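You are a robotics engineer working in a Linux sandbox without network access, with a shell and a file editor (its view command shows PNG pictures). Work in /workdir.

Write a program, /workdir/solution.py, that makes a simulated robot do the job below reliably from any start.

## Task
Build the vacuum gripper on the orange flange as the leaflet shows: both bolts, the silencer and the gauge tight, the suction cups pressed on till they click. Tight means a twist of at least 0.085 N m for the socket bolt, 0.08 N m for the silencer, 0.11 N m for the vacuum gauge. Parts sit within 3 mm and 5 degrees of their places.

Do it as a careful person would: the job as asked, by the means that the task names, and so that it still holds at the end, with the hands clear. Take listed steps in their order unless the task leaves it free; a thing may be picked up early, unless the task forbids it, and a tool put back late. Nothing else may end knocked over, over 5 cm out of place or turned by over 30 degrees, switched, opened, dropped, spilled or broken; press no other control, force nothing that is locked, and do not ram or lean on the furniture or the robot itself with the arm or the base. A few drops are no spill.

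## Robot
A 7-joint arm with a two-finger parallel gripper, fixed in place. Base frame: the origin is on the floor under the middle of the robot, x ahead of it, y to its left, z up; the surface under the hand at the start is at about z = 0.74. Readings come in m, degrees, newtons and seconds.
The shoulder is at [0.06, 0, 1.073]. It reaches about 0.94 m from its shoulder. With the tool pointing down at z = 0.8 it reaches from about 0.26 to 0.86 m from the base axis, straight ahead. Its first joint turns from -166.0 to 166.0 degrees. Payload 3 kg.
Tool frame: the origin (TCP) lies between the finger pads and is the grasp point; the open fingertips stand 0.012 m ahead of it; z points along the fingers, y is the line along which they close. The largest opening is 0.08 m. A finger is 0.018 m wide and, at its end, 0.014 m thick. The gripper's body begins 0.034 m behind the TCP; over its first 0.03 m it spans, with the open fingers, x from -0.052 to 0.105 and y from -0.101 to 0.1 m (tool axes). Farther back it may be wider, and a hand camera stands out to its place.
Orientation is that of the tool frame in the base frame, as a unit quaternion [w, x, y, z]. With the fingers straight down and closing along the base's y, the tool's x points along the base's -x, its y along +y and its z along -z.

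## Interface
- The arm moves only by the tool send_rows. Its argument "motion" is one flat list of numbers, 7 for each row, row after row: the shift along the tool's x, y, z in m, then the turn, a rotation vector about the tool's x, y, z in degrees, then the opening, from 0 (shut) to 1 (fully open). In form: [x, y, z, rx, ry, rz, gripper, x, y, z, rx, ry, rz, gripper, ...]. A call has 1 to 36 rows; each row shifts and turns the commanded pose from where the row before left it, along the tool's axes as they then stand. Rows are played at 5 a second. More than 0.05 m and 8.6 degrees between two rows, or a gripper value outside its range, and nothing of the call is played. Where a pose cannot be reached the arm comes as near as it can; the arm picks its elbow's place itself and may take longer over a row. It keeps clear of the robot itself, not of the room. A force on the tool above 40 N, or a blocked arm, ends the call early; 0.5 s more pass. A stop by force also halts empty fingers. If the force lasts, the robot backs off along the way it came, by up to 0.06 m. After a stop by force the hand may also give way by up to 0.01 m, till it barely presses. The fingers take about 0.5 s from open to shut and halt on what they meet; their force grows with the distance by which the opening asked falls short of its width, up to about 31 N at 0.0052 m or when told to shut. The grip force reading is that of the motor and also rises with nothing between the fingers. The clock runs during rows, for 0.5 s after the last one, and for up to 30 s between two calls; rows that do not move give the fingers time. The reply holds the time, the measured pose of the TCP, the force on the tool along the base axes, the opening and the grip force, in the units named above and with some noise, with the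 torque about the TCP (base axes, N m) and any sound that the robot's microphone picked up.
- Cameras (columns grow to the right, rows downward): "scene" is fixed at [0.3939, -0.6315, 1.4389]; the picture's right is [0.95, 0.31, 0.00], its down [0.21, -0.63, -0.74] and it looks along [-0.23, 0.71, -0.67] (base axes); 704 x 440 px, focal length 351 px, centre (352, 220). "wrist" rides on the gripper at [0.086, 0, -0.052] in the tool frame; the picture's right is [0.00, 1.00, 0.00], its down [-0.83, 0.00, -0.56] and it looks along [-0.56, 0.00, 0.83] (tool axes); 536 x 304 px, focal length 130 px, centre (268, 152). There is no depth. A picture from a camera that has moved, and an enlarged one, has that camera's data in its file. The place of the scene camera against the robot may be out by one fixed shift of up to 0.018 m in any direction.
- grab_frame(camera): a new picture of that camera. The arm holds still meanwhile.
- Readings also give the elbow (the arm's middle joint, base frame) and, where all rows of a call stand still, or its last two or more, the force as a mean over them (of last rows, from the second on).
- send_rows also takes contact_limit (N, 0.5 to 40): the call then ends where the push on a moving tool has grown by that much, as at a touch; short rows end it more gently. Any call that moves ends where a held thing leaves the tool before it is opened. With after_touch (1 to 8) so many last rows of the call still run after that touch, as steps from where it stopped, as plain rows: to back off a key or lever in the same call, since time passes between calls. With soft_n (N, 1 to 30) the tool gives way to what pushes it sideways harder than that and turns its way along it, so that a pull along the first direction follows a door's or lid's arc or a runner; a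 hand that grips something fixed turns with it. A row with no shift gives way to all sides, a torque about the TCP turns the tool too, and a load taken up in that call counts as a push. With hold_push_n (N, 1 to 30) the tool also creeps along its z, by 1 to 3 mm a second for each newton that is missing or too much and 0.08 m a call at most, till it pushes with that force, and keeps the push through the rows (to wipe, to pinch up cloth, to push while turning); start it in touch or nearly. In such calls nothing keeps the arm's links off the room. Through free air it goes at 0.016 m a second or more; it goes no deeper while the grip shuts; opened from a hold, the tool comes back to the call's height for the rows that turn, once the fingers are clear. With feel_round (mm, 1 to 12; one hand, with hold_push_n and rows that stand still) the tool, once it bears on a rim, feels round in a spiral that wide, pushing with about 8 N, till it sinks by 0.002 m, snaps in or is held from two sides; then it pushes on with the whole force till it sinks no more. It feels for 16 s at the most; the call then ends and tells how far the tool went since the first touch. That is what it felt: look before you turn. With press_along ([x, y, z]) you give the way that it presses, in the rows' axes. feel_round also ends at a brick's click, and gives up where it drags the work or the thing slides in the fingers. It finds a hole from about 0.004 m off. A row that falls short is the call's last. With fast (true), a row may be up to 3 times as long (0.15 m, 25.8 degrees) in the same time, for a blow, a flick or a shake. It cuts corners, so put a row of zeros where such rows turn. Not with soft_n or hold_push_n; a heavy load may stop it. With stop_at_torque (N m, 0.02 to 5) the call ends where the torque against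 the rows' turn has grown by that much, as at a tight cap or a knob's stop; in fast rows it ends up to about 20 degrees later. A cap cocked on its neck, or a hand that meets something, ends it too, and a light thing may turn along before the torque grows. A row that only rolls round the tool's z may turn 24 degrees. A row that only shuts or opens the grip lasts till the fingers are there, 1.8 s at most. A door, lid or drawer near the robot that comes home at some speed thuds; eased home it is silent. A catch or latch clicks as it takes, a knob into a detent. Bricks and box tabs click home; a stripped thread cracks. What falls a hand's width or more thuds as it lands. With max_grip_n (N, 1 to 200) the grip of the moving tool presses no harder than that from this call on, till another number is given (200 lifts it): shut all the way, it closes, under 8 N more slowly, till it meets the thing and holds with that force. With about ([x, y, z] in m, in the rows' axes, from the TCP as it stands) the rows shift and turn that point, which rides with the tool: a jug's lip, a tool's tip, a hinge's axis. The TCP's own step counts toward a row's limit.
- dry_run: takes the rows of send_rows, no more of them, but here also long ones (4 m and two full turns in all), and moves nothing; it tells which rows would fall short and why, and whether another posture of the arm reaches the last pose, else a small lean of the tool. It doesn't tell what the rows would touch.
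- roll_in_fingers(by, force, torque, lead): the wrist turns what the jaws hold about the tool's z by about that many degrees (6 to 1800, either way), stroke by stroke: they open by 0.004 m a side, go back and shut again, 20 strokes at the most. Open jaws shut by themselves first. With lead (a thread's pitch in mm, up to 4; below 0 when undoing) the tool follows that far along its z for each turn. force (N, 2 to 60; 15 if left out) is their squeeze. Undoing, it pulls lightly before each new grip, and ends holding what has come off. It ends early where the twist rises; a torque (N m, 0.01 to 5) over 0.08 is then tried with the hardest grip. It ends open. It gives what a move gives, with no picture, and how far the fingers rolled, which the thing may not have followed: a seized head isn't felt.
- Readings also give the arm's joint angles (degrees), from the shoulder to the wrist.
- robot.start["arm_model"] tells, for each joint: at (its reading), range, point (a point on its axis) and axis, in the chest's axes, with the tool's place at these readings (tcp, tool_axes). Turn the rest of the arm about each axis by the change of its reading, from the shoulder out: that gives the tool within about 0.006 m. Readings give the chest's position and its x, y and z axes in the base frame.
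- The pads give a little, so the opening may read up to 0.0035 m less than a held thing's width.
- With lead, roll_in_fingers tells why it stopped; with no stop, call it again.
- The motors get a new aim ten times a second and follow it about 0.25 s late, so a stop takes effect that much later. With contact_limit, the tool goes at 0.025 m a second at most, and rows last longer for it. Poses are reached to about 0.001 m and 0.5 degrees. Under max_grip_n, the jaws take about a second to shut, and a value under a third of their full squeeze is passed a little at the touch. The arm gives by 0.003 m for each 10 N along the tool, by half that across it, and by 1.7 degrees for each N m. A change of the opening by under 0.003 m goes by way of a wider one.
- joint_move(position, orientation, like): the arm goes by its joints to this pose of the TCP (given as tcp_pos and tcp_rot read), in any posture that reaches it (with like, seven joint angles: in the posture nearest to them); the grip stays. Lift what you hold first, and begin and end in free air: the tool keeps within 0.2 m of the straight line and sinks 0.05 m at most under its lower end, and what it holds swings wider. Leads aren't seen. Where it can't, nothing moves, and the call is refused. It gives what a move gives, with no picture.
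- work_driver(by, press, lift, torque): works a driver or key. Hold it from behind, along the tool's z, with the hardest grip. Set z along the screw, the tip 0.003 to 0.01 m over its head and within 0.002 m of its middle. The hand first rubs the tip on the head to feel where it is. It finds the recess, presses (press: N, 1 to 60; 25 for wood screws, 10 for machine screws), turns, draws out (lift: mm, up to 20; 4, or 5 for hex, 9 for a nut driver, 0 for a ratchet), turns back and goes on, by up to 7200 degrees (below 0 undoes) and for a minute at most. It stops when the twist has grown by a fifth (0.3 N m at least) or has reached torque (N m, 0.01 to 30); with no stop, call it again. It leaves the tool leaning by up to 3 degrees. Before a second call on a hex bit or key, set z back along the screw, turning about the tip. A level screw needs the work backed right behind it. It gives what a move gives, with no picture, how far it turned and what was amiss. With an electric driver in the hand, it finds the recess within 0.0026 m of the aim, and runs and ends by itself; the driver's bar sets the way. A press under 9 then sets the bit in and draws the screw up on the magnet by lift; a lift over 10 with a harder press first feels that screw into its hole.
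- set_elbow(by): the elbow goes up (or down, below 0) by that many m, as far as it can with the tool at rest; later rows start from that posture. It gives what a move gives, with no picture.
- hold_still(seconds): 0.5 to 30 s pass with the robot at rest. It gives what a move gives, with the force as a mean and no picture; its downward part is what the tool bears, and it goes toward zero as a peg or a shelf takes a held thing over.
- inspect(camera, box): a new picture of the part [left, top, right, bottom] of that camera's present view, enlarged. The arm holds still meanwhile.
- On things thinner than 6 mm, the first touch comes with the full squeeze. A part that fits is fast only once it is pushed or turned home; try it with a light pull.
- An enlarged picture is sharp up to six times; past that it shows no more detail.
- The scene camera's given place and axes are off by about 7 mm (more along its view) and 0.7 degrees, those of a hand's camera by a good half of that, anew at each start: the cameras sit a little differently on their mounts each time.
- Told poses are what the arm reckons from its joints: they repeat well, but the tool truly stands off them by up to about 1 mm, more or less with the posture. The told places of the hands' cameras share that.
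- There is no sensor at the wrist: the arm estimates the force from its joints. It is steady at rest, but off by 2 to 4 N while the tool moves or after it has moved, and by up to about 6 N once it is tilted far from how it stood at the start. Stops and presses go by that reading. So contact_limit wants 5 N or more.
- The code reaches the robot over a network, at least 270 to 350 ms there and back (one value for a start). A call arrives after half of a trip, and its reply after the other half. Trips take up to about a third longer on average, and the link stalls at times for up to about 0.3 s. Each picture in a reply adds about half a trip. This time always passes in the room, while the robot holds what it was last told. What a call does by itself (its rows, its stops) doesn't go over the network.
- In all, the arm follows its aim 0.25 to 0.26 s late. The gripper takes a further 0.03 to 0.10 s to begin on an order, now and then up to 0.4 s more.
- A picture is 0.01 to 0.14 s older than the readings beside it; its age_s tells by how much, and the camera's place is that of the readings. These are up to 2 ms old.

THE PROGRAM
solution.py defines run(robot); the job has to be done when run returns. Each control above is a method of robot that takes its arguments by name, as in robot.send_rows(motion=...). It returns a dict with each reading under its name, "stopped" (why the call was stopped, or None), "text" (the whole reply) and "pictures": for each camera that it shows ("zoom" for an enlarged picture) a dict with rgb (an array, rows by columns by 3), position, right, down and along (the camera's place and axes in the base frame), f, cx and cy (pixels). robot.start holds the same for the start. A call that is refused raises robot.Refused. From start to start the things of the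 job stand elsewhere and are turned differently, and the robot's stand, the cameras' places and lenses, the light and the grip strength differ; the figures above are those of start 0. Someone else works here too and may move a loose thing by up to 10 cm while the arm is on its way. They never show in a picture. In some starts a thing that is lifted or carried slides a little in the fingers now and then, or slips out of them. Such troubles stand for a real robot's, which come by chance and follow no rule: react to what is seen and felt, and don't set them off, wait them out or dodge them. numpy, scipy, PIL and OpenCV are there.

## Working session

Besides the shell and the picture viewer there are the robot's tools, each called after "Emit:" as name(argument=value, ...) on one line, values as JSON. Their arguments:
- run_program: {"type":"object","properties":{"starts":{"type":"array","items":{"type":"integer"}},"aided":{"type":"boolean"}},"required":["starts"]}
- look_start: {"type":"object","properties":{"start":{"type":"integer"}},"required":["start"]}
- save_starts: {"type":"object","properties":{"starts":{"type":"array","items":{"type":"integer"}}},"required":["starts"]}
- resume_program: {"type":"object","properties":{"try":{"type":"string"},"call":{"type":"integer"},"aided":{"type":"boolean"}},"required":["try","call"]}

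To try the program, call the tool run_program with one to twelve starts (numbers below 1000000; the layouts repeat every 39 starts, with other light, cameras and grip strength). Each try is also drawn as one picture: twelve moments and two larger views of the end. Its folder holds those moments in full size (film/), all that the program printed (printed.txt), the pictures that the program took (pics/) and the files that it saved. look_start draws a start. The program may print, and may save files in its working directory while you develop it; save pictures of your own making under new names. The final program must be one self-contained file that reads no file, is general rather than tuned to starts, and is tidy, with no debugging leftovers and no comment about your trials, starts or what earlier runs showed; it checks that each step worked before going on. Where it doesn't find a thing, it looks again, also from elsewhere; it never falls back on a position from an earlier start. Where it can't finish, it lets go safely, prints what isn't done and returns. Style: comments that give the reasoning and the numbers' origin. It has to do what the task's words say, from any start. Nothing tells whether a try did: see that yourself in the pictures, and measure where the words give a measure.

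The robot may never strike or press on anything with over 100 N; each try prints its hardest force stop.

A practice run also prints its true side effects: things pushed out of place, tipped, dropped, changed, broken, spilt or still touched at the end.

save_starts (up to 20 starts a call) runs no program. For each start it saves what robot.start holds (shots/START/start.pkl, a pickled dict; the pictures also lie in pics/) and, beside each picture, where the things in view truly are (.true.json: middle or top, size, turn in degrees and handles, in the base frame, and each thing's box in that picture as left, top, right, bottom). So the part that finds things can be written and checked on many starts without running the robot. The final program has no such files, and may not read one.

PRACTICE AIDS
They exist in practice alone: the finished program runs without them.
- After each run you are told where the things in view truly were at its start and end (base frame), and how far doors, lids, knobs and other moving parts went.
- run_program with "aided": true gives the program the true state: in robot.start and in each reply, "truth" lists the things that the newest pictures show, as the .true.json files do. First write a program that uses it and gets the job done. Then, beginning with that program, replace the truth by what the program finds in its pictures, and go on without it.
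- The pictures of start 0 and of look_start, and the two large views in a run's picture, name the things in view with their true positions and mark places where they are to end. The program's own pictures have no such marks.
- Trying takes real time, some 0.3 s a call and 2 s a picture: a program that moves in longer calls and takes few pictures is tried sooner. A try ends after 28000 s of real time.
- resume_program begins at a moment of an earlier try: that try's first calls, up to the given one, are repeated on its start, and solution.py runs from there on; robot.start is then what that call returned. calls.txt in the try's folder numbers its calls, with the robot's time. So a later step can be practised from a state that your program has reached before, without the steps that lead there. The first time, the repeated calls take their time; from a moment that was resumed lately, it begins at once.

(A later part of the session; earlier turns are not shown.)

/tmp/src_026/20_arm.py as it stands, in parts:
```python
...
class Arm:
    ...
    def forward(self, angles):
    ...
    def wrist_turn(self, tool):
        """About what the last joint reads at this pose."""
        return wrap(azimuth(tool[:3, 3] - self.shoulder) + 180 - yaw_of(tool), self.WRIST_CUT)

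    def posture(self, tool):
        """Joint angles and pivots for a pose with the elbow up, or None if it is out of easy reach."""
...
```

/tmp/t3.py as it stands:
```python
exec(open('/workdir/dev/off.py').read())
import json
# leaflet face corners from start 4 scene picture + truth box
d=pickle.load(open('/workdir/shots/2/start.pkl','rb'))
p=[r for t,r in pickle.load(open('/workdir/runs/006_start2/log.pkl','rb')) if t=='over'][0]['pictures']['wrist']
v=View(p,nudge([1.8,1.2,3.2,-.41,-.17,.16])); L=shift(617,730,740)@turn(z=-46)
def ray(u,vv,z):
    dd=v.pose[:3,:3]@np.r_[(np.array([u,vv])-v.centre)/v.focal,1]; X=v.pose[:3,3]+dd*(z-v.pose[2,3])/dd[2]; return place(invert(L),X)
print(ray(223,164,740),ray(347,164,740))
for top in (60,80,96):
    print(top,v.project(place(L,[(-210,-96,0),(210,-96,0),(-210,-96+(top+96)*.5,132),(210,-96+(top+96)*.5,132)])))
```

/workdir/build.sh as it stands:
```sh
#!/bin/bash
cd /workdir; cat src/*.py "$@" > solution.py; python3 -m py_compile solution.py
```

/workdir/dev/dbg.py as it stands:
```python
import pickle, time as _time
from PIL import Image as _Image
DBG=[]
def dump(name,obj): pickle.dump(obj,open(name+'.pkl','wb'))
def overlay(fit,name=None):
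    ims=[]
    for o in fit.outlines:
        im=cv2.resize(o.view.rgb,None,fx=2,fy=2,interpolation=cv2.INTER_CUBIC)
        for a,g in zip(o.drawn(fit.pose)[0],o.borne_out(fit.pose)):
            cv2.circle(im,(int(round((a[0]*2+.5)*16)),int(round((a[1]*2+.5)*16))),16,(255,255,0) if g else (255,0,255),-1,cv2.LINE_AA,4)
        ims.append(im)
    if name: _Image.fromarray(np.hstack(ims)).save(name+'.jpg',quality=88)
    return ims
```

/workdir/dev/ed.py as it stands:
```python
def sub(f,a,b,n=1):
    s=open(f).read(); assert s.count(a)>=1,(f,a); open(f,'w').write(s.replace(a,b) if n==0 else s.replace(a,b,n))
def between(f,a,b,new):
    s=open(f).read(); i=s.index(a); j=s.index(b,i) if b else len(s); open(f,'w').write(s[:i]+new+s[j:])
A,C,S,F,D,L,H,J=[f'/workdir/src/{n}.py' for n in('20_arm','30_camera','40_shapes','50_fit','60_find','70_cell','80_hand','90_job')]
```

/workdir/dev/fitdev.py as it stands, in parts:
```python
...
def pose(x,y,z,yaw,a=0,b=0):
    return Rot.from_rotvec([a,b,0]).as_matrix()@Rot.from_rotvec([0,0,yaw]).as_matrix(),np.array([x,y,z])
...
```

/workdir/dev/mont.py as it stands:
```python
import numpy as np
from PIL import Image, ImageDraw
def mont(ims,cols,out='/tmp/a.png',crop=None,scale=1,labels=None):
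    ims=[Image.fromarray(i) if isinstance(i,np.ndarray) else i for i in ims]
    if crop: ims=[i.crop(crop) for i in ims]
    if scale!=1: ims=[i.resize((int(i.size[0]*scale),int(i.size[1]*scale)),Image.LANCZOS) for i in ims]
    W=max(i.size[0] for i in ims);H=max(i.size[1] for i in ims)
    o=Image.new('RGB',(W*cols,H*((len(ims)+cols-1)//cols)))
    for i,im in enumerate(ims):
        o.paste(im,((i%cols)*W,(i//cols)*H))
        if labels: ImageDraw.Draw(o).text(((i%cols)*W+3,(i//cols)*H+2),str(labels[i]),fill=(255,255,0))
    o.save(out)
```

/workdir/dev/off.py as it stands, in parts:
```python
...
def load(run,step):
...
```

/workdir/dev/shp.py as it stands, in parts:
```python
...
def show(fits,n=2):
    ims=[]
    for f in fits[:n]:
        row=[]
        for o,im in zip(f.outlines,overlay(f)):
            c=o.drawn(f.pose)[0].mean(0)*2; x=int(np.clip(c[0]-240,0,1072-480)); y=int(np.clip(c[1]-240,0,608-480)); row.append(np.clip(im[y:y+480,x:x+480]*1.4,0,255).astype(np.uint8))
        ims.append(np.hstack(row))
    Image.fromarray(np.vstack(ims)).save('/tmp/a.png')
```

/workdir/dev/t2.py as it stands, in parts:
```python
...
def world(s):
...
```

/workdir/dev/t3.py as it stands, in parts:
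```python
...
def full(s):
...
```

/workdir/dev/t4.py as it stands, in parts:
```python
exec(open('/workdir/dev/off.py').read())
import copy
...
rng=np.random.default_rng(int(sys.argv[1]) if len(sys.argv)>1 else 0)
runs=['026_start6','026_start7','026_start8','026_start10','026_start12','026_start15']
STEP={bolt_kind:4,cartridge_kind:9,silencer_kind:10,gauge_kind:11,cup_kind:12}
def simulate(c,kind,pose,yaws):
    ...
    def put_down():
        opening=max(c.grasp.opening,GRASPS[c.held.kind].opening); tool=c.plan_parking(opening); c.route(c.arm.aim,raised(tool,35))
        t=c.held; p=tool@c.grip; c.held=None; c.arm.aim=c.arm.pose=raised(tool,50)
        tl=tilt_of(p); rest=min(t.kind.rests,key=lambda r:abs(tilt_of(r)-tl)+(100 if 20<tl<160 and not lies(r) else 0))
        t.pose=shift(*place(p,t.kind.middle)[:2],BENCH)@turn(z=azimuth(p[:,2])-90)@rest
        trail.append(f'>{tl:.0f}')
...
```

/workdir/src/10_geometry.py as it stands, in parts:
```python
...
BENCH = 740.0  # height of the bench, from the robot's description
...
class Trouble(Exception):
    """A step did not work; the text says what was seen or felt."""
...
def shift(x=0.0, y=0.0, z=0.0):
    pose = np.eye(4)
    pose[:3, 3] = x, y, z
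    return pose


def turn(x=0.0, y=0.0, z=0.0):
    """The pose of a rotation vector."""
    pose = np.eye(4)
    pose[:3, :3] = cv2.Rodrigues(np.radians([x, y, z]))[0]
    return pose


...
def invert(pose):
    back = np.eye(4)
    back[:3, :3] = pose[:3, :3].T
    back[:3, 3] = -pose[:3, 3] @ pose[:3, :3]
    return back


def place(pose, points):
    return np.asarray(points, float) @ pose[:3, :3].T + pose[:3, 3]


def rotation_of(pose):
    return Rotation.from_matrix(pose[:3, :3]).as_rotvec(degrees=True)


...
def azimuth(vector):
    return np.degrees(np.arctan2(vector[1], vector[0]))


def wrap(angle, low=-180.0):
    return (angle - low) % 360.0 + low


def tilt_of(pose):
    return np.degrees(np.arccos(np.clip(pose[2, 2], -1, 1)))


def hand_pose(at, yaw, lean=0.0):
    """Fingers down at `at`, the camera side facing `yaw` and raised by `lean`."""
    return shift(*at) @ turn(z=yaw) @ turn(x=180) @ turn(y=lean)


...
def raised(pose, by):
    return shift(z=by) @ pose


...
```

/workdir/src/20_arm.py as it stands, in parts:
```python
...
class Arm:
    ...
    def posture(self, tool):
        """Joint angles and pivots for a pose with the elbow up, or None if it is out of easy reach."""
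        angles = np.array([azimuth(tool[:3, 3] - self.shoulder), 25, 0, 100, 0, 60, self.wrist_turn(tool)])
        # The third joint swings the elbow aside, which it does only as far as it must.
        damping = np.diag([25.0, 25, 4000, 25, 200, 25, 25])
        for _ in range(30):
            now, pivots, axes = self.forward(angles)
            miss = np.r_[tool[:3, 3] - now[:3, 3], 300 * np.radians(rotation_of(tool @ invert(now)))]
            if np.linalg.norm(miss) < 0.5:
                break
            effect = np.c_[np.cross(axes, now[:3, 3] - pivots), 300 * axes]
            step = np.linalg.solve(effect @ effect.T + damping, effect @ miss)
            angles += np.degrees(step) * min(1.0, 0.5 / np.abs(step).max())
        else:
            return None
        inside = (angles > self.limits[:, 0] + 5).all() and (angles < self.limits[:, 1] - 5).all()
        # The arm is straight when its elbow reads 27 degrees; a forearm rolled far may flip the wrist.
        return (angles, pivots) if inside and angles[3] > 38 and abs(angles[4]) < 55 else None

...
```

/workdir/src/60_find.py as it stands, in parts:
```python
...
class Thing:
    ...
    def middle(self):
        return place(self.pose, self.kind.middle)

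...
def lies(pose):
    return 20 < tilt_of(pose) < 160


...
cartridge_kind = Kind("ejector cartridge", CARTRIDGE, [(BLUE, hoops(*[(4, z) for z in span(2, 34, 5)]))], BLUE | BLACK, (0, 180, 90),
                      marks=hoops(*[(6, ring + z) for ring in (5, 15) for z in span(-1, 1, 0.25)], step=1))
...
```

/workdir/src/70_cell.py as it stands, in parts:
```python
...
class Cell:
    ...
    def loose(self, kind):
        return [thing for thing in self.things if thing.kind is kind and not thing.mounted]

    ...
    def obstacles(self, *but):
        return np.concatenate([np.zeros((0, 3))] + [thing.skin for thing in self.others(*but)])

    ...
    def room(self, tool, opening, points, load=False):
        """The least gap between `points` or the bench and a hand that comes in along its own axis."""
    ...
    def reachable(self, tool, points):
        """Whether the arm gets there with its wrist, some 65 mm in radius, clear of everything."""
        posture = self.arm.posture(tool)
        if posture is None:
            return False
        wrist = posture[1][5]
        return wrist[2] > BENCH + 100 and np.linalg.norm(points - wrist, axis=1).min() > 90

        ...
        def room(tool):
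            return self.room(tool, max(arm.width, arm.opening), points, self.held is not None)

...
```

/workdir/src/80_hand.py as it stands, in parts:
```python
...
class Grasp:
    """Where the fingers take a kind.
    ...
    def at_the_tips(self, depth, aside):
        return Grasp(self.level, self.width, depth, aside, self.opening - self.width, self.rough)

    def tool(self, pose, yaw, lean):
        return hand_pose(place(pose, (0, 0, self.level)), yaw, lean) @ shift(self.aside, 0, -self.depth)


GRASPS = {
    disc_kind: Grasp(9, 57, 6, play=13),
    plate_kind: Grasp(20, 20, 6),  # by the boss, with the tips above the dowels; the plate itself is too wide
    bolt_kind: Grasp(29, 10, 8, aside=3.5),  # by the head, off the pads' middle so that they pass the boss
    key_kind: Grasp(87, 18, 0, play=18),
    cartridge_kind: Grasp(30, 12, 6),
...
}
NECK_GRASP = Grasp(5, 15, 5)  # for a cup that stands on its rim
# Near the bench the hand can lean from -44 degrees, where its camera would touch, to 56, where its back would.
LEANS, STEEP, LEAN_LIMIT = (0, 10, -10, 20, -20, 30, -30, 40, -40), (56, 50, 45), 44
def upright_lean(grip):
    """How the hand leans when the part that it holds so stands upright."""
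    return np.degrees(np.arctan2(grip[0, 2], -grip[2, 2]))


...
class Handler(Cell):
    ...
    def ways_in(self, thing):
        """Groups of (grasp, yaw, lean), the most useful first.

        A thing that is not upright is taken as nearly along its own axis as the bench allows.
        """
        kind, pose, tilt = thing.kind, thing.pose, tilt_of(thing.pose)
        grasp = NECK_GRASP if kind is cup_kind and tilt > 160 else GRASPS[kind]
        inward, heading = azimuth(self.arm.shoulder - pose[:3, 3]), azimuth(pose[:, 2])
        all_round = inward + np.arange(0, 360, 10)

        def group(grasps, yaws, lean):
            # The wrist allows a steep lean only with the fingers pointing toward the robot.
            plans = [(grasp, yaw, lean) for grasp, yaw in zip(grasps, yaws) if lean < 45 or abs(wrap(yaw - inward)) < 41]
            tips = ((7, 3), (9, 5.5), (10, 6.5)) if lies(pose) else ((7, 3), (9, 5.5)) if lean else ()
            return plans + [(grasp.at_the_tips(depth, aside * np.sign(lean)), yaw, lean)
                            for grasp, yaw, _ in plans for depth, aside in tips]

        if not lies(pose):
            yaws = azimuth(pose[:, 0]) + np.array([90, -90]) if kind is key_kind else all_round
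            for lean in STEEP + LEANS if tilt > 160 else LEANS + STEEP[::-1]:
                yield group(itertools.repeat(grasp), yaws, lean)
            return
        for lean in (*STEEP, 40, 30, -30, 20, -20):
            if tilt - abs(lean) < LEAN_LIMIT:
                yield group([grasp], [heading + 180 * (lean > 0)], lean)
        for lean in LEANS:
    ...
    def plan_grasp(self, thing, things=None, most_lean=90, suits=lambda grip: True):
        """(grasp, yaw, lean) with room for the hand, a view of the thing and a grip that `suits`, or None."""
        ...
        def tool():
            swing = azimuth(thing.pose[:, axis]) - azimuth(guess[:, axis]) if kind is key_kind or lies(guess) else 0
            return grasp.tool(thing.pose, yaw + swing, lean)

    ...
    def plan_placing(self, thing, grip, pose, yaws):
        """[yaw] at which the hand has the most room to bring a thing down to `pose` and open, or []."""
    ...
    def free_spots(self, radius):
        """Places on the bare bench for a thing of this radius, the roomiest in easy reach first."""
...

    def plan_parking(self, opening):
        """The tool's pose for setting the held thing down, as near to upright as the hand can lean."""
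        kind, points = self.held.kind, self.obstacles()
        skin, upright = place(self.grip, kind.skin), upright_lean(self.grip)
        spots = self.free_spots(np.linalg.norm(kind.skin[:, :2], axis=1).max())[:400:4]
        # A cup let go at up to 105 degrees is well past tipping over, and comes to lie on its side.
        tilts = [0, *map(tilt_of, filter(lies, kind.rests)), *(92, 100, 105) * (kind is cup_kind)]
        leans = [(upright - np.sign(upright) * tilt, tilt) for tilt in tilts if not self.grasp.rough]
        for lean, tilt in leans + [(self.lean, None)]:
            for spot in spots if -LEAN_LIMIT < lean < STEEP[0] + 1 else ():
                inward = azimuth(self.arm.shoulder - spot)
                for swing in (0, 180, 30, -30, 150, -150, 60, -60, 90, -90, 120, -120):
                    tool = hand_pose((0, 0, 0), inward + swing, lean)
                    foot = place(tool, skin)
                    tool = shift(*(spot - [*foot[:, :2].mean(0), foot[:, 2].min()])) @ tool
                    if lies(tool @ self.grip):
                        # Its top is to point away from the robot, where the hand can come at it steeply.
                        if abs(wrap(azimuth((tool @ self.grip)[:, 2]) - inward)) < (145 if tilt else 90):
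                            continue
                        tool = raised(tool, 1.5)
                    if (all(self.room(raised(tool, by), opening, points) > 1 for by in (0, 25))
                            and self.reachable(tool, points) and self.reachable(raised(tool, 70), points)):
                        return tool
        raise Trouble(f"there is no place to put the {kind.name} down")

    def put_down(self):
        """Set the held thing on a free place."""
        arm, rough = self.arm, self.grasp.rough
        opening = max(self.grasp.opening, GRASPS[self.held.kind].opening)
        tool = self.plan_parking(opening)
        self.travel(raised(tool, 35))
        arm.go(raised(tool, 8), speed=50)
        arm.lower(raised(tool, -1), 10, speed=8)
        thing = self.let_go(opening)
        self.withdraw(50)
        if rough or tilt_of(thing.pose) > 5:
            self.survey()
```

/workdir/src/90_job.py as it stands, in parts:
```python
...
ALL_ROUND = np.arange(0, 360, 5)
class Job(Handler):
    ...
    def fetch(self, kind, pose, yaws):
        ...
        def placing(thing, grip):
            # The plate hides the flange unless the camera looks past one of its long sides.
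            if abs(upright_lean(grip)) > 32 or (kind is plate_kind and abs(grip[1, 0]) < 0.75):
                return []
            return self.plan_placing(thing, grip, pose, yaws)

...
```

```bash
cd /workdir; grep -A3 "^> put_down" runs/02[2-6]*/log.txt | grep -c put_down; for d in runs/02[2-6]*; do grep "^> pick\|^> put_down" $d/log.txt | grep -B1 put_down | grep pick | sed "s|^|${d:5} |" | cut -c1-120; done; cat > /tmp/m.py <<'E'
exec(open('/workdir/dev/off.py').read())
import matplotlib; matplotlib.use('Agg'); import matplotlib.pyplot as plt
fig,ax=plt.subplots(2,2,figsize=(14,14))
for a,(run,step,kind) in zip(ax.ravel(),[('026_start12',9,cartridge_kind),('026_start15',9,cartridge_kind),('026_start10',4,bolt_kind),('026_start7',11,gauge_kind)]):
    c=load(run,step); P=c.obstacles(); a.plot(P[:,0],P[:,1],'k,')
    sp=c.free_spots(15); a.plot(sp[:,0],sp[:,1],'c.'); a.plot(sp[:400:4,0],sp[:400:4,1],'b.')
    rest=[r for r in kind.rests if lies(r)][0]
    w=c.ways_in; c.ways_in=lambda t:itertools.islice(w(t),3)
    t0=time.time()
    for s in sp[::3]:
        t=Thing(kind,shift(*s)@turn(z=azimuth(s-c.arm.shoulder)-90)@rest)
        p=c.plan_grasp(t)
        if p and p[2]>=45: a.text(s[0],s[1],str(p[2]),color='r',fontsize=8)
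    print(len(sp),time.time()-t0); a.set_aspect('equal'); a.plot(*c.arm.shoulder[:2],'go')
plt.tight_layout(); plt.savefig('/tmp/a.png',dpi=75)
E
python3 /tmp/m.py
```

```text
49
022_start2 > pick suction cup t=86 call=57 [480. 393. 753.] tilt 0 yaw -57 lean 0 depth -2
022_start2 > pick silencer t=127 call=82 [522. 435. 754.] tilt 0 yaw -67 lean 0 depth 6
022_start3 > pick adapter disc t=46 call=34 [ 590. -510.  747.] tilt 0 yaw 176 lean 0 depth 6
022_start3 > pick suction cup t=1121 call=469 [ 694. -462.  755.] tilt 180 yaw 174 lean 0 depth 9
022_start3 > pick suction cup t=1170 call=509 [ 573. -166.  754.] tilt 180 yaw 172 lean 56 depth 9
022_start3 > pick suction cup t=1234 call=557 [ 596. -189.  752.] tilt 80 yaw 151 lean 45 depth 7
022_start4 > pick adapter disc t=43 call=34 [455. 427. 747.] tilt 0 yaw -83 lean 0 depth 6
022_start4 > pick suction cup t=110 call=75 [550. 608. 752.] tilt 0 yaw -89 lean 0 depth -2
022_start4 > pick silencer t=145 call=93 [591. 505. 754.] tilt 0 yaw -66 lean 0 depth 6
022_start4 > pick ejector cartridge t=186 call=118 [461. 598. 758.] tilt 0 yaw -84 lean 0 depth 6
022_start5 > pick suction cup t=92 call=62 [183. 668. 761.] tilt 0 yaw 230 lean 0 depth -2
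022_start5 > pick ejector cartridge t=122 call=79 [224. 663. 758.] tilt 0 yaw -44 lean 0 depth 6
026_start1 > pick suction cup t=88 call=60 [603. 417. 761.] tilt 0 yaw 197 lean 0 depth -2
026_start11 > pick ejector cartridge t=85 call=62 [605. 364. 758.] tilt 0 yaw -96 lean 0 depth 6
026_start11 > pick socket bolt t=192 call=139 [865. 328. 755.] tilt 0 yaw 2 lean 30 depth 9
026_start11 > pick socket bolt t=283 call=212 [288. 476. 744.] tilt 86 yaw -120 lean 0 depth 9
026_start12 > pick socket bolt t=159 call=118 [419. 560. 756.] tilt 0 yaw -123 lean 20 depth 7
026_start12 > pick suction cup t=1087 call=525 [604. 116. 754.] tilt 180 yaw -138 lean 56 depth 9
026_start13 > pick adapter disc t=43 call=35 [275. 527. 747.] tilt 0 yaw -72 lean 0 depth 6
026_start13 > pick suction cup t=113 call=77 [389. 558. 753.] tilt 0 yaw -81 lean 0 depth -2
026_start4 > pick adapter disc t=41 call=35 [455. 428. 748.] tilt 0 yaw -83 lean 0 depth 6
026_start5 > pick suction cup t=94 call=64 [183. 668. 761.] tilt 0 yaw 230 lean 0 depth -2
026_start5 > pick suction cup t=128 call=82 [ 28. 656. 753.] tilt 180 yaw -47 lean 0 depth 7
026_start5 > pick ejector cartridge t=176 call=118 [224. 663. 758.] tilt 0 yaw -44 lean 0 depth 6
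026_start5 > pick suction cup t=1182 call=506 [-268.  508.  752.] tilt 180 yaw -17 lean 50 depth 9
026_start5 > pick suction cup t=1298 call=600 [399. 525. 753.] tilt 80 yaw 272 lean 0 depth -2
026_start6 > pick suction cup t=1064 call=438 [ 662. -392.  753.] tilt 180 yaw 187 lean 0 depth 7
026_start6 > pick suction cup t=1113 call=478 [604. 135. 753.] tilt 180 yaw -136 lean 56 depth 9
026_start6 > pick suction cup t=1161 call=517 [603. 148. 753.] tilt 80 yaw 207 lean 45 depth 7
026_start7 > pick suction cup t=119 call=87 [413. 501. 761.] tilt 0 yaw -95 lean 0 depth -2
026_start8 > pick gripper plate t=93 call=62 [ 83. 640. 763.] tilt 0 yaw -52 lean 0 depth 6Traceback (most recent call last):
  File "/tmp/m.py", line 2, in <module>
    import matplotlib; matplotlib.use('Agg'); import matplotlib.pyplot as plt
    ^^^^^^^^^^^^^^^^^
ModuleNotFoundError: No module named 'matplotlib'
```

```bash
cd /workdir; cat > /tmp/m.py <<'E'
exec(open('/workdir/dev/off.py').read())
ims=[]
for (run,step,kind) in [('026_start12',9,cartridge_kind),('026_start15',9,cartridge_kind),('026_start10',4,bolt_kind),('026_start7',11,gauge_kind)]:
    c=load(run,step); P=c.obstacles(); im=np.full((600,700,3),255,np.uint8)
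    az=azimuth(c.flange.pose[:3,3]-c.arm.shoulder); T=turn(z=90-az)@shift(*-c.arm.shoulder)
    def px(p): q=place(T,p); return int(350+q[0]/2),int(570-q[1]/2)
    for p in P[::3]: cv2.circle(im,px(p),0,(0,0,0))
    sp=c.free_spots(15)
    for p in sp: cv2.circle(im,px(p),1,(0,200,200),-1)
    for p in sp[:400:4]: cv2.circle(im,px(p),2,(0,0,255),-1)
    rest=[r for r in kind.rests if lies(r)][0]
    w=c.ways_in; c.ways_in=lambda t:itertools.islice(w(t),3)
    t0=time.time()
    for s in sp[::3]:
        t=Thing(kind,shift(*s)@turn(z=azimuth(s-c.arm.shoulder)-90)@rest)
        p=c.plan_grasp(t)
        if p and p[2]>=45: cv2.circle(im,px(s),5,(255,0,0) if p[2]>50 else (255,150,0),2)
    print(len(sp),time.time()-t0); cv2.circle(im,px(c.arm.shoulder),6,(0,150,0),-1); ims.append(im)
_Image.fromarray(np.vstack([np.hstack(ims[:2]),np.hstack(ims[2:])])).save('/tmp/a.png')
E
python3 /tmp/m.py
```

```text
419 9.31213116645813
363 7.897850513458252
417 10.213197231292725
287 10.540319204330444
```

View /tmp/a.png

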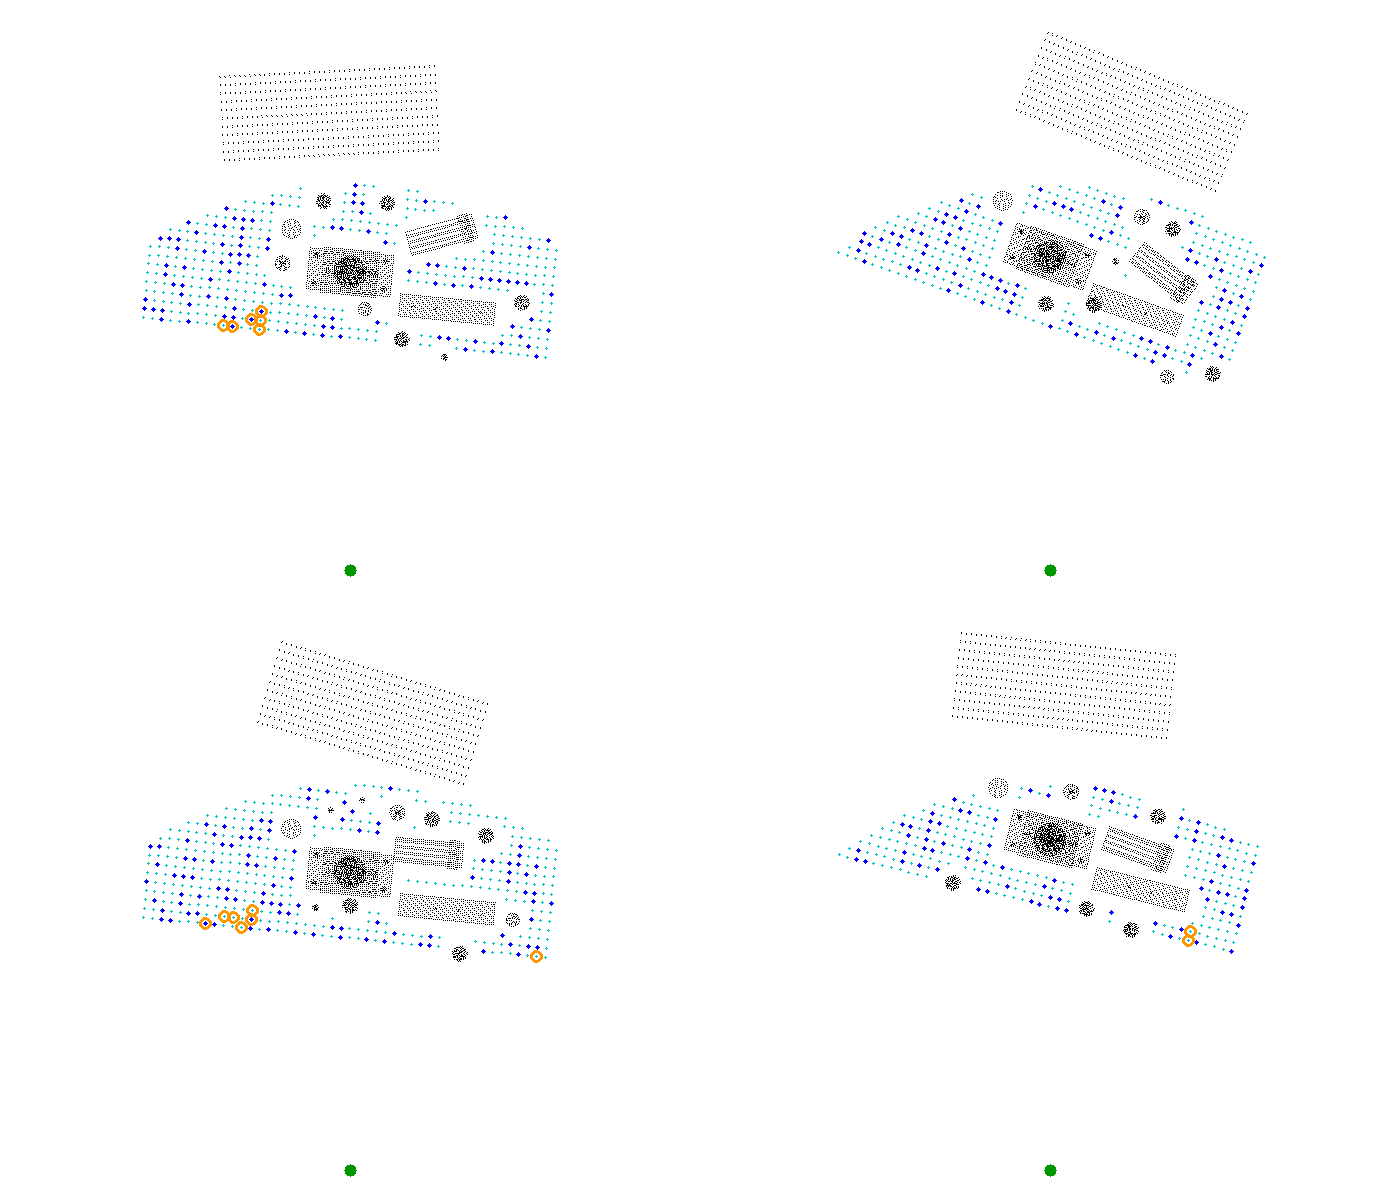

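```bash
cd /workdir; cat > /tmp/m.py <<'E'
exec(open('/workdir/dev/off.py').read())
c=load('026_start12',9); a=c.arm
print(a.limits.T)
def post(tool):
    angles = np.array([azimuth(tool[:3, 3] - a.shoulder), 25, 0, 100, 0, 60, a.wrist_turn(tool)])
    damping = np.diag([25.0, 25, 4000, 25, 200, 25, 25])
    for _ in range(60):
        now, pivots, axes = a.forward(angles)
        miss = np.r_[tool[:3, 3] - now[:3, 3], 300 * np.radians(rotation_of(tool @ invert(now)))]
        if np.linalg.norm(miss) < 0.5: return angles,pivots
        effect = np.c_[np.cross(axes, now[:3, 3] - pivots), 300 * axes]
        step = np.linalg.solve(effect @ effect.T + damping, effect @ miss)
        angles += np.degrees(step) * min(1.0, 0.5 / np.abs(step).max())
for lean,z in ((46,752),(50,752),(-44,775),(-55,850),(55,850)):
  print('lean',lean)
  for r in (500,600,700):
    row=[]
    for yaw in (0,30,60,90,120,150,180):
        p=post(hand_pose((60+r,0,z),yaw,lean))
        row.append('      -          ' if not p else f"w{p[1][5][2]-740:3.0f} e{p[0][3]:3.0f} {p[0][4]:4.0f}{p[0][5]:4.0f}")
    print(r,' | '.join(row))
E
python3 /tmp/m.py
```

```text
[[-164.  -99. -164.    6. -164.  -33. -209.]
 [ 164.   99.  164.  174.  164.  179.  119.]]
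lean 46
500 w 93 e144   -0 -58 | w217 e134  135  32 | w214 e131   94  41 | w212 e122   60  53 | w214 e110   36  67 | w217 e 99   17  78 | w219 e 94    0  83
600 w 93 e128   -0 -44 | w213 e116  126  24 | w207 e114   85  40 | w206 e102   55  58 | w210 e 85   34  77 | w216 e 66   17  93 | w219 e 55    0 101
700 w 93 e108    0 -31 | w202 e 96  108  18 | w195 e 93   74  41 | w197 e 75   50  65 |       -           |       -           |       -          
lean 50
500 w 78 e143    0 -64 | w211 e135  136  38 | w208 e131   95  45 | w206 e121   61  57 | w207 e108   37  71 | w211 e 95   17  83 | w212 e 90    0  88
600 w 78 e127    0 -50 | w208 e117  129  29 | w201 e114   88  44 | w200 e101   57  61 | w203 e 81   35  81 | w209 e 58   18 100 | w212 e 43    0 111
700 w 78 e108   -0 -36 | w200 e 96  115  22 | w190 e 93   78  44 | w190 e 73   52  68 |       -           |       -           |       -          
lean -44
500 w245 e 98    0  82 | w243 e102  -17  77 | w239 e113  -35  66 | w237 e125  -59  52 | w238 e133  -91  39 | w242 e135 -132  28 | w123 e147   -0 -53
600 w245 e 62    0  99 | w242 e 71  -16  92 | w236 e 88  -33  75 | w231 e105  -53  57 | w230 e116  -82  38 | w237 e117 -121  21 | w123 e131   -0 -40
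700       -           |       -           | w228 e 42  -32  93 | w222 e 78  -48  64 | w219 e 95  -71  40 | w222 e 98 -102  16 | w123 e111   -0 -27
lean -55
500 w301 e 88    0 102 | w298 e 94  -18  97 | w293 e109  -36  83 | w290 e125  -59  67 | w291 e138  -89  51 | w296 e143 -130  38 | w157 e153   -0 -62
600 w301 e 27    0 130 | w296 e 56  -20 113 | w288 e 82  -37  92 | w284 e105  -57  70 | w285 e120  -85  50 | w292 e125 -125  32 | w157 e136   -0 -49
700       -           |       -           |       -           | w275 e 78  -54  76 | w275 e 99  -79  50 | w283 e105 -114  26 | w157 e117   -0 -37
lean 55
500 w157 e153   -0 -62 | w296 e143  130  38 | w291 e138   89  51 | w290 e125   59  67 | w293 e109   36  83 | w298 e 94   18  97 | w301 e 88    0 102
600 w157 e136   -0 -49 | w292 e125  125  32 | w285 e120   85  50 | w284 e105   57  70 | w288 e 82   37  92 | w296 e 56   20 113 | w301 e 27    0 130
700 w157 e117   -0 -37 | w283 e105  114  26 | w275 e 99   79  50 | w275 e 78   54  76 |       -           |       -           |       -          
```

```bash
cd /workdir; cat > /tmp/e.py <<'E'
exec(open('/workdir/dev/ed.py').read())
sub(A,'''        # The arm is straight when its elbow reads 27 degrees; a forearm rolled far may flip the wrist.
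        return (angles, pivots) if inside and angles[3] > 38 and abs(angles[4]) < 55 else None''',
'''        # The arm is straight when its elbow reads 27 degrees; a forearm rolled far may flip a wrist that is bent little.
        return (angles, pivots) if inside and angles[3] > 38 and abs(angles[4]) < (68 if angles[5] > 45 else 55) else None''')
sub(H,'''NECK_GRASP = Grasp(5, 15, 5)  # for a cup that stands on its rim
''','''# Small parts that stand on their heads are taken by what is then uppermost.
FOOT_GRASPS = {bolt_kind: Grasp(5, 6, 6), cartridge_kind: Grasp(6, 12, 6), silencer_kind: Grasp(6, 26, 6),
               gauge_kind: Grasp(5, 9, 5), cup_kind: Grasp(5, 15, 5)}
''')
between(H,'''        grasp = NECK_GRASP if''','''        if not lies(pose):''','''        grasp = (FOOT_GRASPS if tilt > 160 else GRASPS)[kind]
        heading, all_round = azimuth(pose[:, 2]), azimuth(self.arm.shoulder - pose[:3, 3]) + np.arange(0, 360, 10)

        def group(grasps, yaws, lean):
            plans = [(grasp, yaw, lean) for grasp, yaw in zip(grasps, yaws)]
            tips = ((7, 3), (9, 5.5), (10, 6.5)) if lies(pose) else ((7, 3), (9, 5.5)) if lean else ()
            return plans + [(grasp.at_the_tips(depth, aside * np.sign(lean)), yaw, lean)
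                            for grasp, yaw, _ in plans for depth, aside in tips]

''')
between(H,'''    def plan_parking(self, opening):''','''    def put_down(self):''','''    def can_right(self, kind, pose):
        """Whether a part let go at this slant can be taken so as to stand it up, even if it rolls a little."""
        rest = min(filter(lies, kind.rests), key=lambda rest: abs(tilt_of(rest) - tilt_of(pose)))
        spot = shift(*place(pose, kind.middle)[:2], BENCH) @ turn(z=azimuth(pose[:, 2]) - 90)
        return all(self.plan_grasp(Thing(kind, spot @ turn(z=by) @ rest), suits=lambda grip: tilt_of(grip) > 180 - LEAN_LIMIT)
                   for by in (12, -12))

    def plan_parking(self, opening):
        """The tool's pose for setting the held thing down, as near to upright as the hand can lean."""
        kind, points = self.held.kind, self.obstacles()
        skin, upright = place(self.grip, kind.skin), upright_lean(self.grip)
        spots = self.free_spots(np.linalg.norm(kind.skin[:, :2], axis=1).max())[:400:4]
        # A part let go at up to 105 degrees is well past tipping over, and comes to lie on its side.
        tilts = [0, *map(tilt_of, filter(lies, kind.rests)), *(92, 100, 105) * (kind in FOOT_GRASPS)]
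        leans = [upright - np.sign(upright) * tilt for tilt in tilts if not self.grasp.rough] + [self.lean]
        for choosy, lean in itertools.product((True, False), leans):
            for spot in spots if -LEAN_LIMIT < lean < STEEP[0] + 1 else ():
                for swing in (0, 180, 30, -30, 150, -150, 60, -60, 90, -90, 120, -120):
                    tool = hand_pose((0, 0, 0), azimuth(self.arm.shoulder - spot) + swing, lean)
                    foot, lying = place(tool, skin), lies(tool @ self.grip)
                    tool = shift(*(spot - [*foot[:, :2].mean(0), foot[:, 2].min() - 1.5 * lying])) @ tool
                    if (all(self.room(raised(tool, by), opening, points) > 1 for by in (0, 25))
                            and self.reachable(tool, points) and self.reachable(raised(tool, 70), points)
                            and not (choosy and lying and not self.can_right(kind, tool @ self.grip))):
                        return tool
        raise Trouble(f"there is no place to put the {kind.name} down")

''')
E
python3 /tmp/e.py; ./build.sh; time python3 dev/t4.py | cut -c1-200
```

```text
start15 r=510 bolt180/0 >180 bolt180/56 >100 bolt86/50 >0 bolt0/0 ok 11s
start7 r=518 bolt180/56 >100 bolt86/50 >0 bolt0/0 ok 6s
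start10 r=745 bolt180/56 >100 bolt86/50 >0 bolt0/0 ok 5s
start8 r=439 bolt180/0 >180 bolt180/56 >100 bolt86/50 >0 bolt0/0 ok 7s
start6 r=753 FAIL the hand cannot get at the socket bolt 23s
start8 r=634 bolt86/0 >86 bolt86/50 >0 bolt0/0 ok 1s
start7 r=462 bolt86/0 >86 bolt86/50 >0 bolt0/0 ok 0s
start8 r=314 bolt86/10 >86 bolt86/50 >0 bolt0/0 ok 1s
start15 r=709 cart180/50 >100 cart90/50 >0 cart0/0 ok 13s
start6 r=591 cart180/0 >180 cart180/56 >100 cart90/50 >0 cart0/0 ok 7s
start15 r=660 cart180/50 >100 cart90/50 >0 cart0/0 ok 15s
start12 r=492 cart180/56 >100 cart90/0 >90 cart90/0 >90 cart90/0 >90 cart90/0 >90 cart90/0 >90 cart90/0 >90 cart90/0 >90 cart90/0 >90 cart90/0 >90 cart90/0 >90 cart90/0 FAIL no way was found to hold t
start15 r=595 cart90/0R >90 cart90/50 >0 cart0/0 ok 3s
start7 r=471 cart90/50 >0 cart0/0 ok 1s
start6 r=712 cart90/-20R >90 cart90/50 >0 cart0/0 ok 5s
start12 r=499 cart90/0 >90 cart90/0 >90 cart90/0 >90 cart90/0 >90 cart90/0 >90 cart90/0 >90 cart90/0 >90 cart90/0 >90 cart90/0 >90 cart90/0 >90 cart90/0 >90 cart90/0 FAIL no way was found to hold the 
start8 r=485 sile180/56 >90 sile90/56 >0 sile0/0 ok 4s
start6 r=450 sile180/56 >90 sile90/56 >0 sile0/0 ok 6s
start12 r=491 sile180/0 >180 sile180/56 >90 sile90/56 >0 sile0/0 ok 10s
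start12 r=448 sile180/56 >90 sile90/56 >0 sile0/0 ok 7s
start8 r=517 sile90/0 >90 sile90/50 >90 sile90/50 >90 sile90/50 >90 sile90/50 >90 sile90/50 >90 sile90/50 >90 sile90/50 >90 sile90/50 >90 sile90/50 >90 sile90/50 >90 sile90/50 FAIL no way was found to
start7 r=840 sile90/20R >90 sile90/50 >90 sile90/56 >0 sile0/0 ok 9s
start7 r=804 sile90/-10 >90 sile90/56 >0 sile0/0 ok 3s
start10 r=619 sile90/0 >90 sile90/56 >0 sile0/0 ok 2s
start12 r=611 gaug180/56 >90 gaug90/56 >0 gaug0/0 ok 9s
start8 r=521 gaug180/56 >90 gaug90/56 >0 gaug0/0 ok 9s
start6 r=577 gaug180/56 >90 gaug90/56 >0 gaug0/0 ok 4s
start15 r=676 gaug180/56 >90 gaug90/56 >0 gaug0/0 ok 6s
start6 r=523 gaug90/56 >0 gaug0/0 ok 0s
start7 r=781 gaug90/0 >90 gaug90/50 >90 gaug90/50 >90 gaug90/50 >90 gaug90/50 >90 gaug90/50 >90 gaug90/50 >90 gaug90/50 >90 gaug90/50 >90 gaug90/50 >90 gaug90/50 >90 gaug90/50 FAIL no way was found to
start7 r=834 gaug90/20R >90 gaug90/50 >90 gaug90/50 >90 gaug90/50 >90 gaug90/50 >90 gaug90/50 >90 gaug90/50 >90 gaug90/50 >90 gaug90/50 >90 gaug90/50 >90 gaug90/50 >90 gaug90/50 FAIL no way was found 
start12 r=577 gaug90/56 >0 gaug0/0 ok 0s
start12 r=608 gaug55/40 ok 0s
start10 r=692 gaug55/0R >55 gaug55/0 >0 gaug0/0 ok 3s
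start12 r=584 gaug55/56 ok 0s
start15 r=635 gaug55/20 >90 gaug90/50 >90 gaug90/50 >90 gaug90/50 >90 gaug90/50 >90 gaug90/50 >90 gaug90/50 >90 gaug90/50 >90 gaug90/50 >90 gaug90/50 >90 gaug90/50 >90 gaug90/50 FAIL no way was found 
start10 r=496 cup180/-10 >180 cup180/56 >92 cup79/56 ok 8s
start15 r=696 cup180/56 >92 cup79/45 >0 cup0/0 ok 3s
start15 r=516 cup180/56 >92 cup79/40 >0 cup0/0 ok 1s
start15 r=509 cup180/56 >92 cup79/45 >0 cup0/0 ok 3s
start6 r=784 cup79/0 >79 cup79/0 >79 cup79/45 >0 cup0/0 ok 2s
start6 r=705 cup79/0 >79 cup79/0 >79 cup79/45 >0 cup0/0 ok 2s
start6 r=620 cup79/20R >79 cup79/56 ok 3s
start10 r=412 cup79/56 ok 0s
start12 r=659 cup67/0 >79 cup79/45 >0 cup0/0 ok 1s
start6 r=720 cup67/30 >0 cup0/0 ok 1s
start15 r=756 cup67/30 >0 cup0/0 ok 1s
start8 r=372 cup67/56 ok 0s
real	5m22.214s
user	5m18.404s
sys	0m1.110s
```

```bash
cd /workdir; cat > /tmp/e.py <<'E'
exec(open('/workdir/dev/ed.py').read())
between(H,'''    def can_right(self, kind, pose):''','''    def plan_parking(''','''    def can_right(self, kind, pose):
        """Whether a part let go at this slant can be taken so as to stand it up, even if it rolls a little."""
        def stands(grip):
            return tilt_of(grip) > 180 - LEAN_LIMIT and self.room(shift(z=BENCH) @ invert(grip), 30, np.zeros((0, 3))) > 1

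        rest = min(filter(lies, kind.rests), key=lambda rest: abs(tilt_of(rest) - tilt_of(pose)))
        spot = shift(*place(pose, kind.middle)[:2], BENCH) @ turn(z=azimuth(pose[:, 2]) - 90)
        return all(self.plan_grasp(Thing(kind, spot @ turn(z=by) @ rest), suits=stands) for by in (12, -12))

''')
sub(J,'''            # The plate hides the flange unless the camera looks past one of its long sides.
            if abs(upright_lean(grip)) > 32 or (kind is plate_kind and abs(grip[1, 0]) < 0.75):
                return []
            return self.plan_placing(thing, grip, pose, yaws)''','''            # A cup held at more of a slant would swing in the fingers when it is pressed.
            if abs(upright_lean(grip)) > (32 if kind is cup_kind else LEAN_LIMIT):
                return []
            # The plate hides the flange unless the camera looks past one of its long sides.
            if kind is plate_kind and abs(grip[1, 0]) < 0.75:
                return []
            return self.plan_placing(thing, grip, pose, yaws)''')
E
python3 /tmp/e.py; ./build.sh; cat > /tmp/m.py <<'E'
exec(open('/workdir/dev/t4.py').read().split('for kind,step in')[0])
c=load('026_start12',9); t=c.loose(cartridge_kind)[0]
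t.pose=shift(*t.middle[:2],BENCH)@turn(z=30)@cartridge_kind.rests[2]
cr=c.can_right
def can(k,p):
    r=cr(k,p); print('can',place(p,k.middle).round(),round(np.linalg.norm((p[:3,3]-c.arm.shoulder)[:2])),round(wrap(azimuth(p[:,2])-azimuth(p[:3,3]-c.arm.shoulder))),r) if r else None; return r
c.can_right=can
print(simulate(c,cartridge_kind,c.plate.pose@shift(z=7),ALL_ROUND)[:8])
E
python3 /tmp/m.py | tail -8
```

```text
can [607.  80. 748.] 535 0 True
can [607.  80. 748.] 535 0 True
can [607.  80. 748.] 535 0 True
can [607.  80. 748.] 535 0 True
can [607.  80. 748.] 535 0 True
can [607.  80. 748.] 535 0 True
can [607.  80. 748.] 535 0 True
['cart90/0', '>90', 'cart90/0', '>90', 'cart90/0', '>90', 'cart90/0', '>90']
```

```bash
cd /workdir; cat > /tmp/e.py <<'E'
exec(open('/workdir/dev/ed.py').read())
sub(H,'''        return all(self.plan_grasp(Thing(kind, spot @ turn(z=by) @ rest), suits=stands) for by in (12, -12))''',
'''        rolled = spot @ shift(y=8), spot @ shift(x=10) @ turn(z=12), spot @ shift(x=-10) @ turn(z=-12)
        return all(self.plan_grasp(Thing(kind, spot @ rest), suits=stands) for spot in rolled)''')
E
python3 /tmp/e.py; ./build.sh; (python3 dev/t4.py 1 | cut -c1-150 > /tmp/t4a.txt &) ; cat > /tmp/m2.py <<'E'
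exec(open('/workdir/dev/t3.py').read().split("if __name__")[0])
j=world(0)
for z in (766,800,832,860): print(z,[max(r for r in range(700,950,2) if j.arm.posture(hand_pose((60+r,0,z),0,lean))) for lean in (0,5,10,20)])
ims=[]
for s in (9,27,15,18):
    c=full(s); P=c.obstacles(); im=np.full((500,700,3),255,np.uint8)
    az=azimuth(c.flange.pose[:3,3]-c.arm.shoulder); T=turn(z=90-az)@shift(*-c.arm.shoulder)
    def px(p): q=place(T,p); return int(350+q[0]/2),int(570-q[1]/2)
    for p in P[::2]: cv2.circle(im,px(p),0,(0,0,0))
    cv2.circle(im,px(c.arm.shoulder),398,(0,150,0),1); ims.append(im)
    for t in c.things:
        if t.kind in (key_kind,block_kind,plate_kind): print(s,t.kind.name,round(np.linalg.norm((t.middle-c.arm.shoulder)[:2])),round(wrap(azimuth(t.pose[:,0])-azimuth(t.middle-c.arm.shoulder))))
_Image.fromarray(np.vstack([np.hstack(ims[:2]),np.hstack(ims[2:])])).save('/tmp/a.png')
print(sorted(round(np.linalg.norm((t.middle-j.arm.shoulder)[:2])) for s in range(39) for j in [world(s)] for t in j.things if t.kind is key_kind))
E
python3 /tmp/m2.py
```

```text
Traceback (most recent call last):
  File "/tmp/m2.py", line 1, in <module>
    exec(open('/workdir/dev/t3.py').read().split("if __name__")[0])
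    ~~~~^^^^^^^^^^^^^^^^^^^^^^^^^^^^^^^^^^^^^^^^^^^^^^^^^^^^^^^^^^^
  File "<string>", line 1
    exec(open('/workdir/dev/t2.py').read().split("
                                                 ^
SyntaxError: unterminated string literal (detected at line 1)
```

View /tmp/a.png

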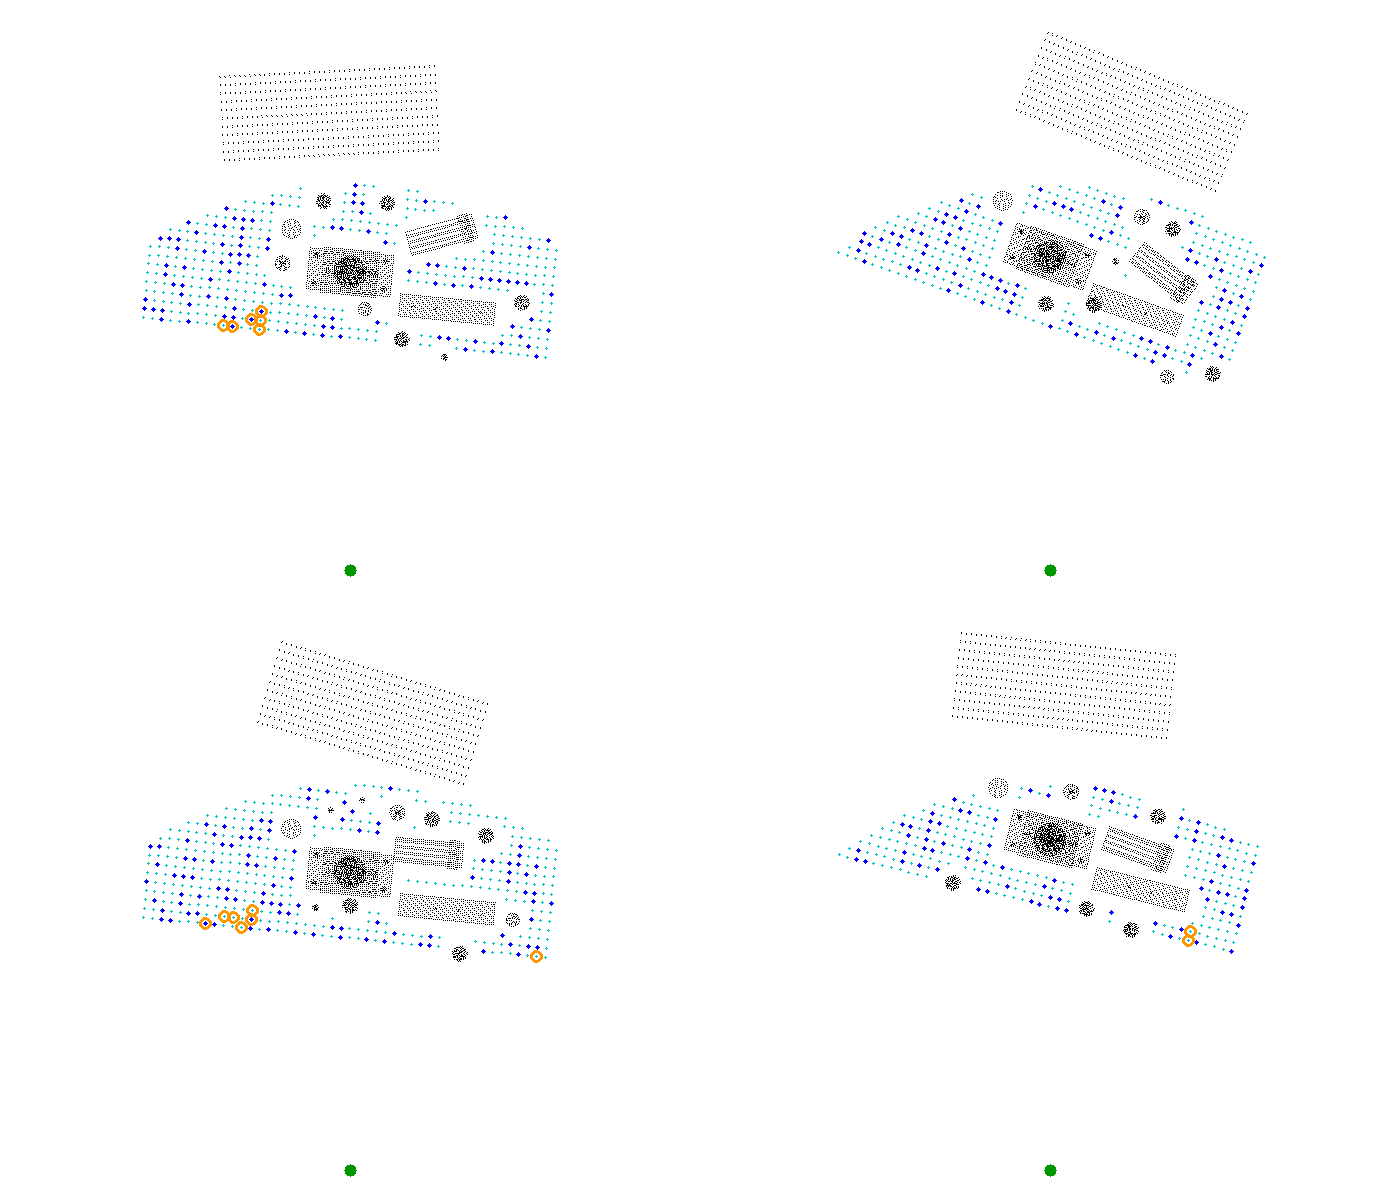

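```bash
cd /workdir; sed -i '1s/.*/import sys; sys.path.insert(0,"\/workdir\/dev"); from t3 import */' /tmp/m2.py; sed -i 's/_Image/__import__("PIL.Image").Image/' /tmp/m2.py; python3 /tmp/m2.py
```

```text
766 [796, 812, 828, 854]
800 [800, 818, 834, 860]
832 [802, 820, 836, 864]
860 [804, 820, 838, 868]Traceback (most recent call last):
  File "/tmp/m2.py", line 6, in <module>
    c=full(s); P=c.obstacles(); im=np.full((500,700,3),255,np.uint8)
                 ^^^^^^^^^^^
AttributeError: 'NoneType' object has no attribute 'obstacles'
```

```bash
cd /workdir; sed -i 's/c=full(s); /c=full(s) or world(s); /; s/azimuth(c.flange.pose\[:3,3\]-c.arm.shoulder)/azimuth(P.mean(0)-c.arm.shoulder)/' /tmp/m2.py; python3 /tmp/m2.py
```

```text
766 [796, 812, 828, 854]
800 [800, 818, 834, 860]
832 [802, 820, 836, 864]
860 [804, 820, 838, 868]
9 gripper plate 884 -150
9 hex key 635 -134
27 gripper plate 803 12
27 hex key 820 -55
15 gripper plate 860 141
15 hex key 623 -103
18 gripper plate 806 77
[453, 483, 611, 622, 623, 635, 638, 649, 662, 663, 664, 685, 694, 706, 713, 724, 729, 747, 749, 750, 755, 820]
```

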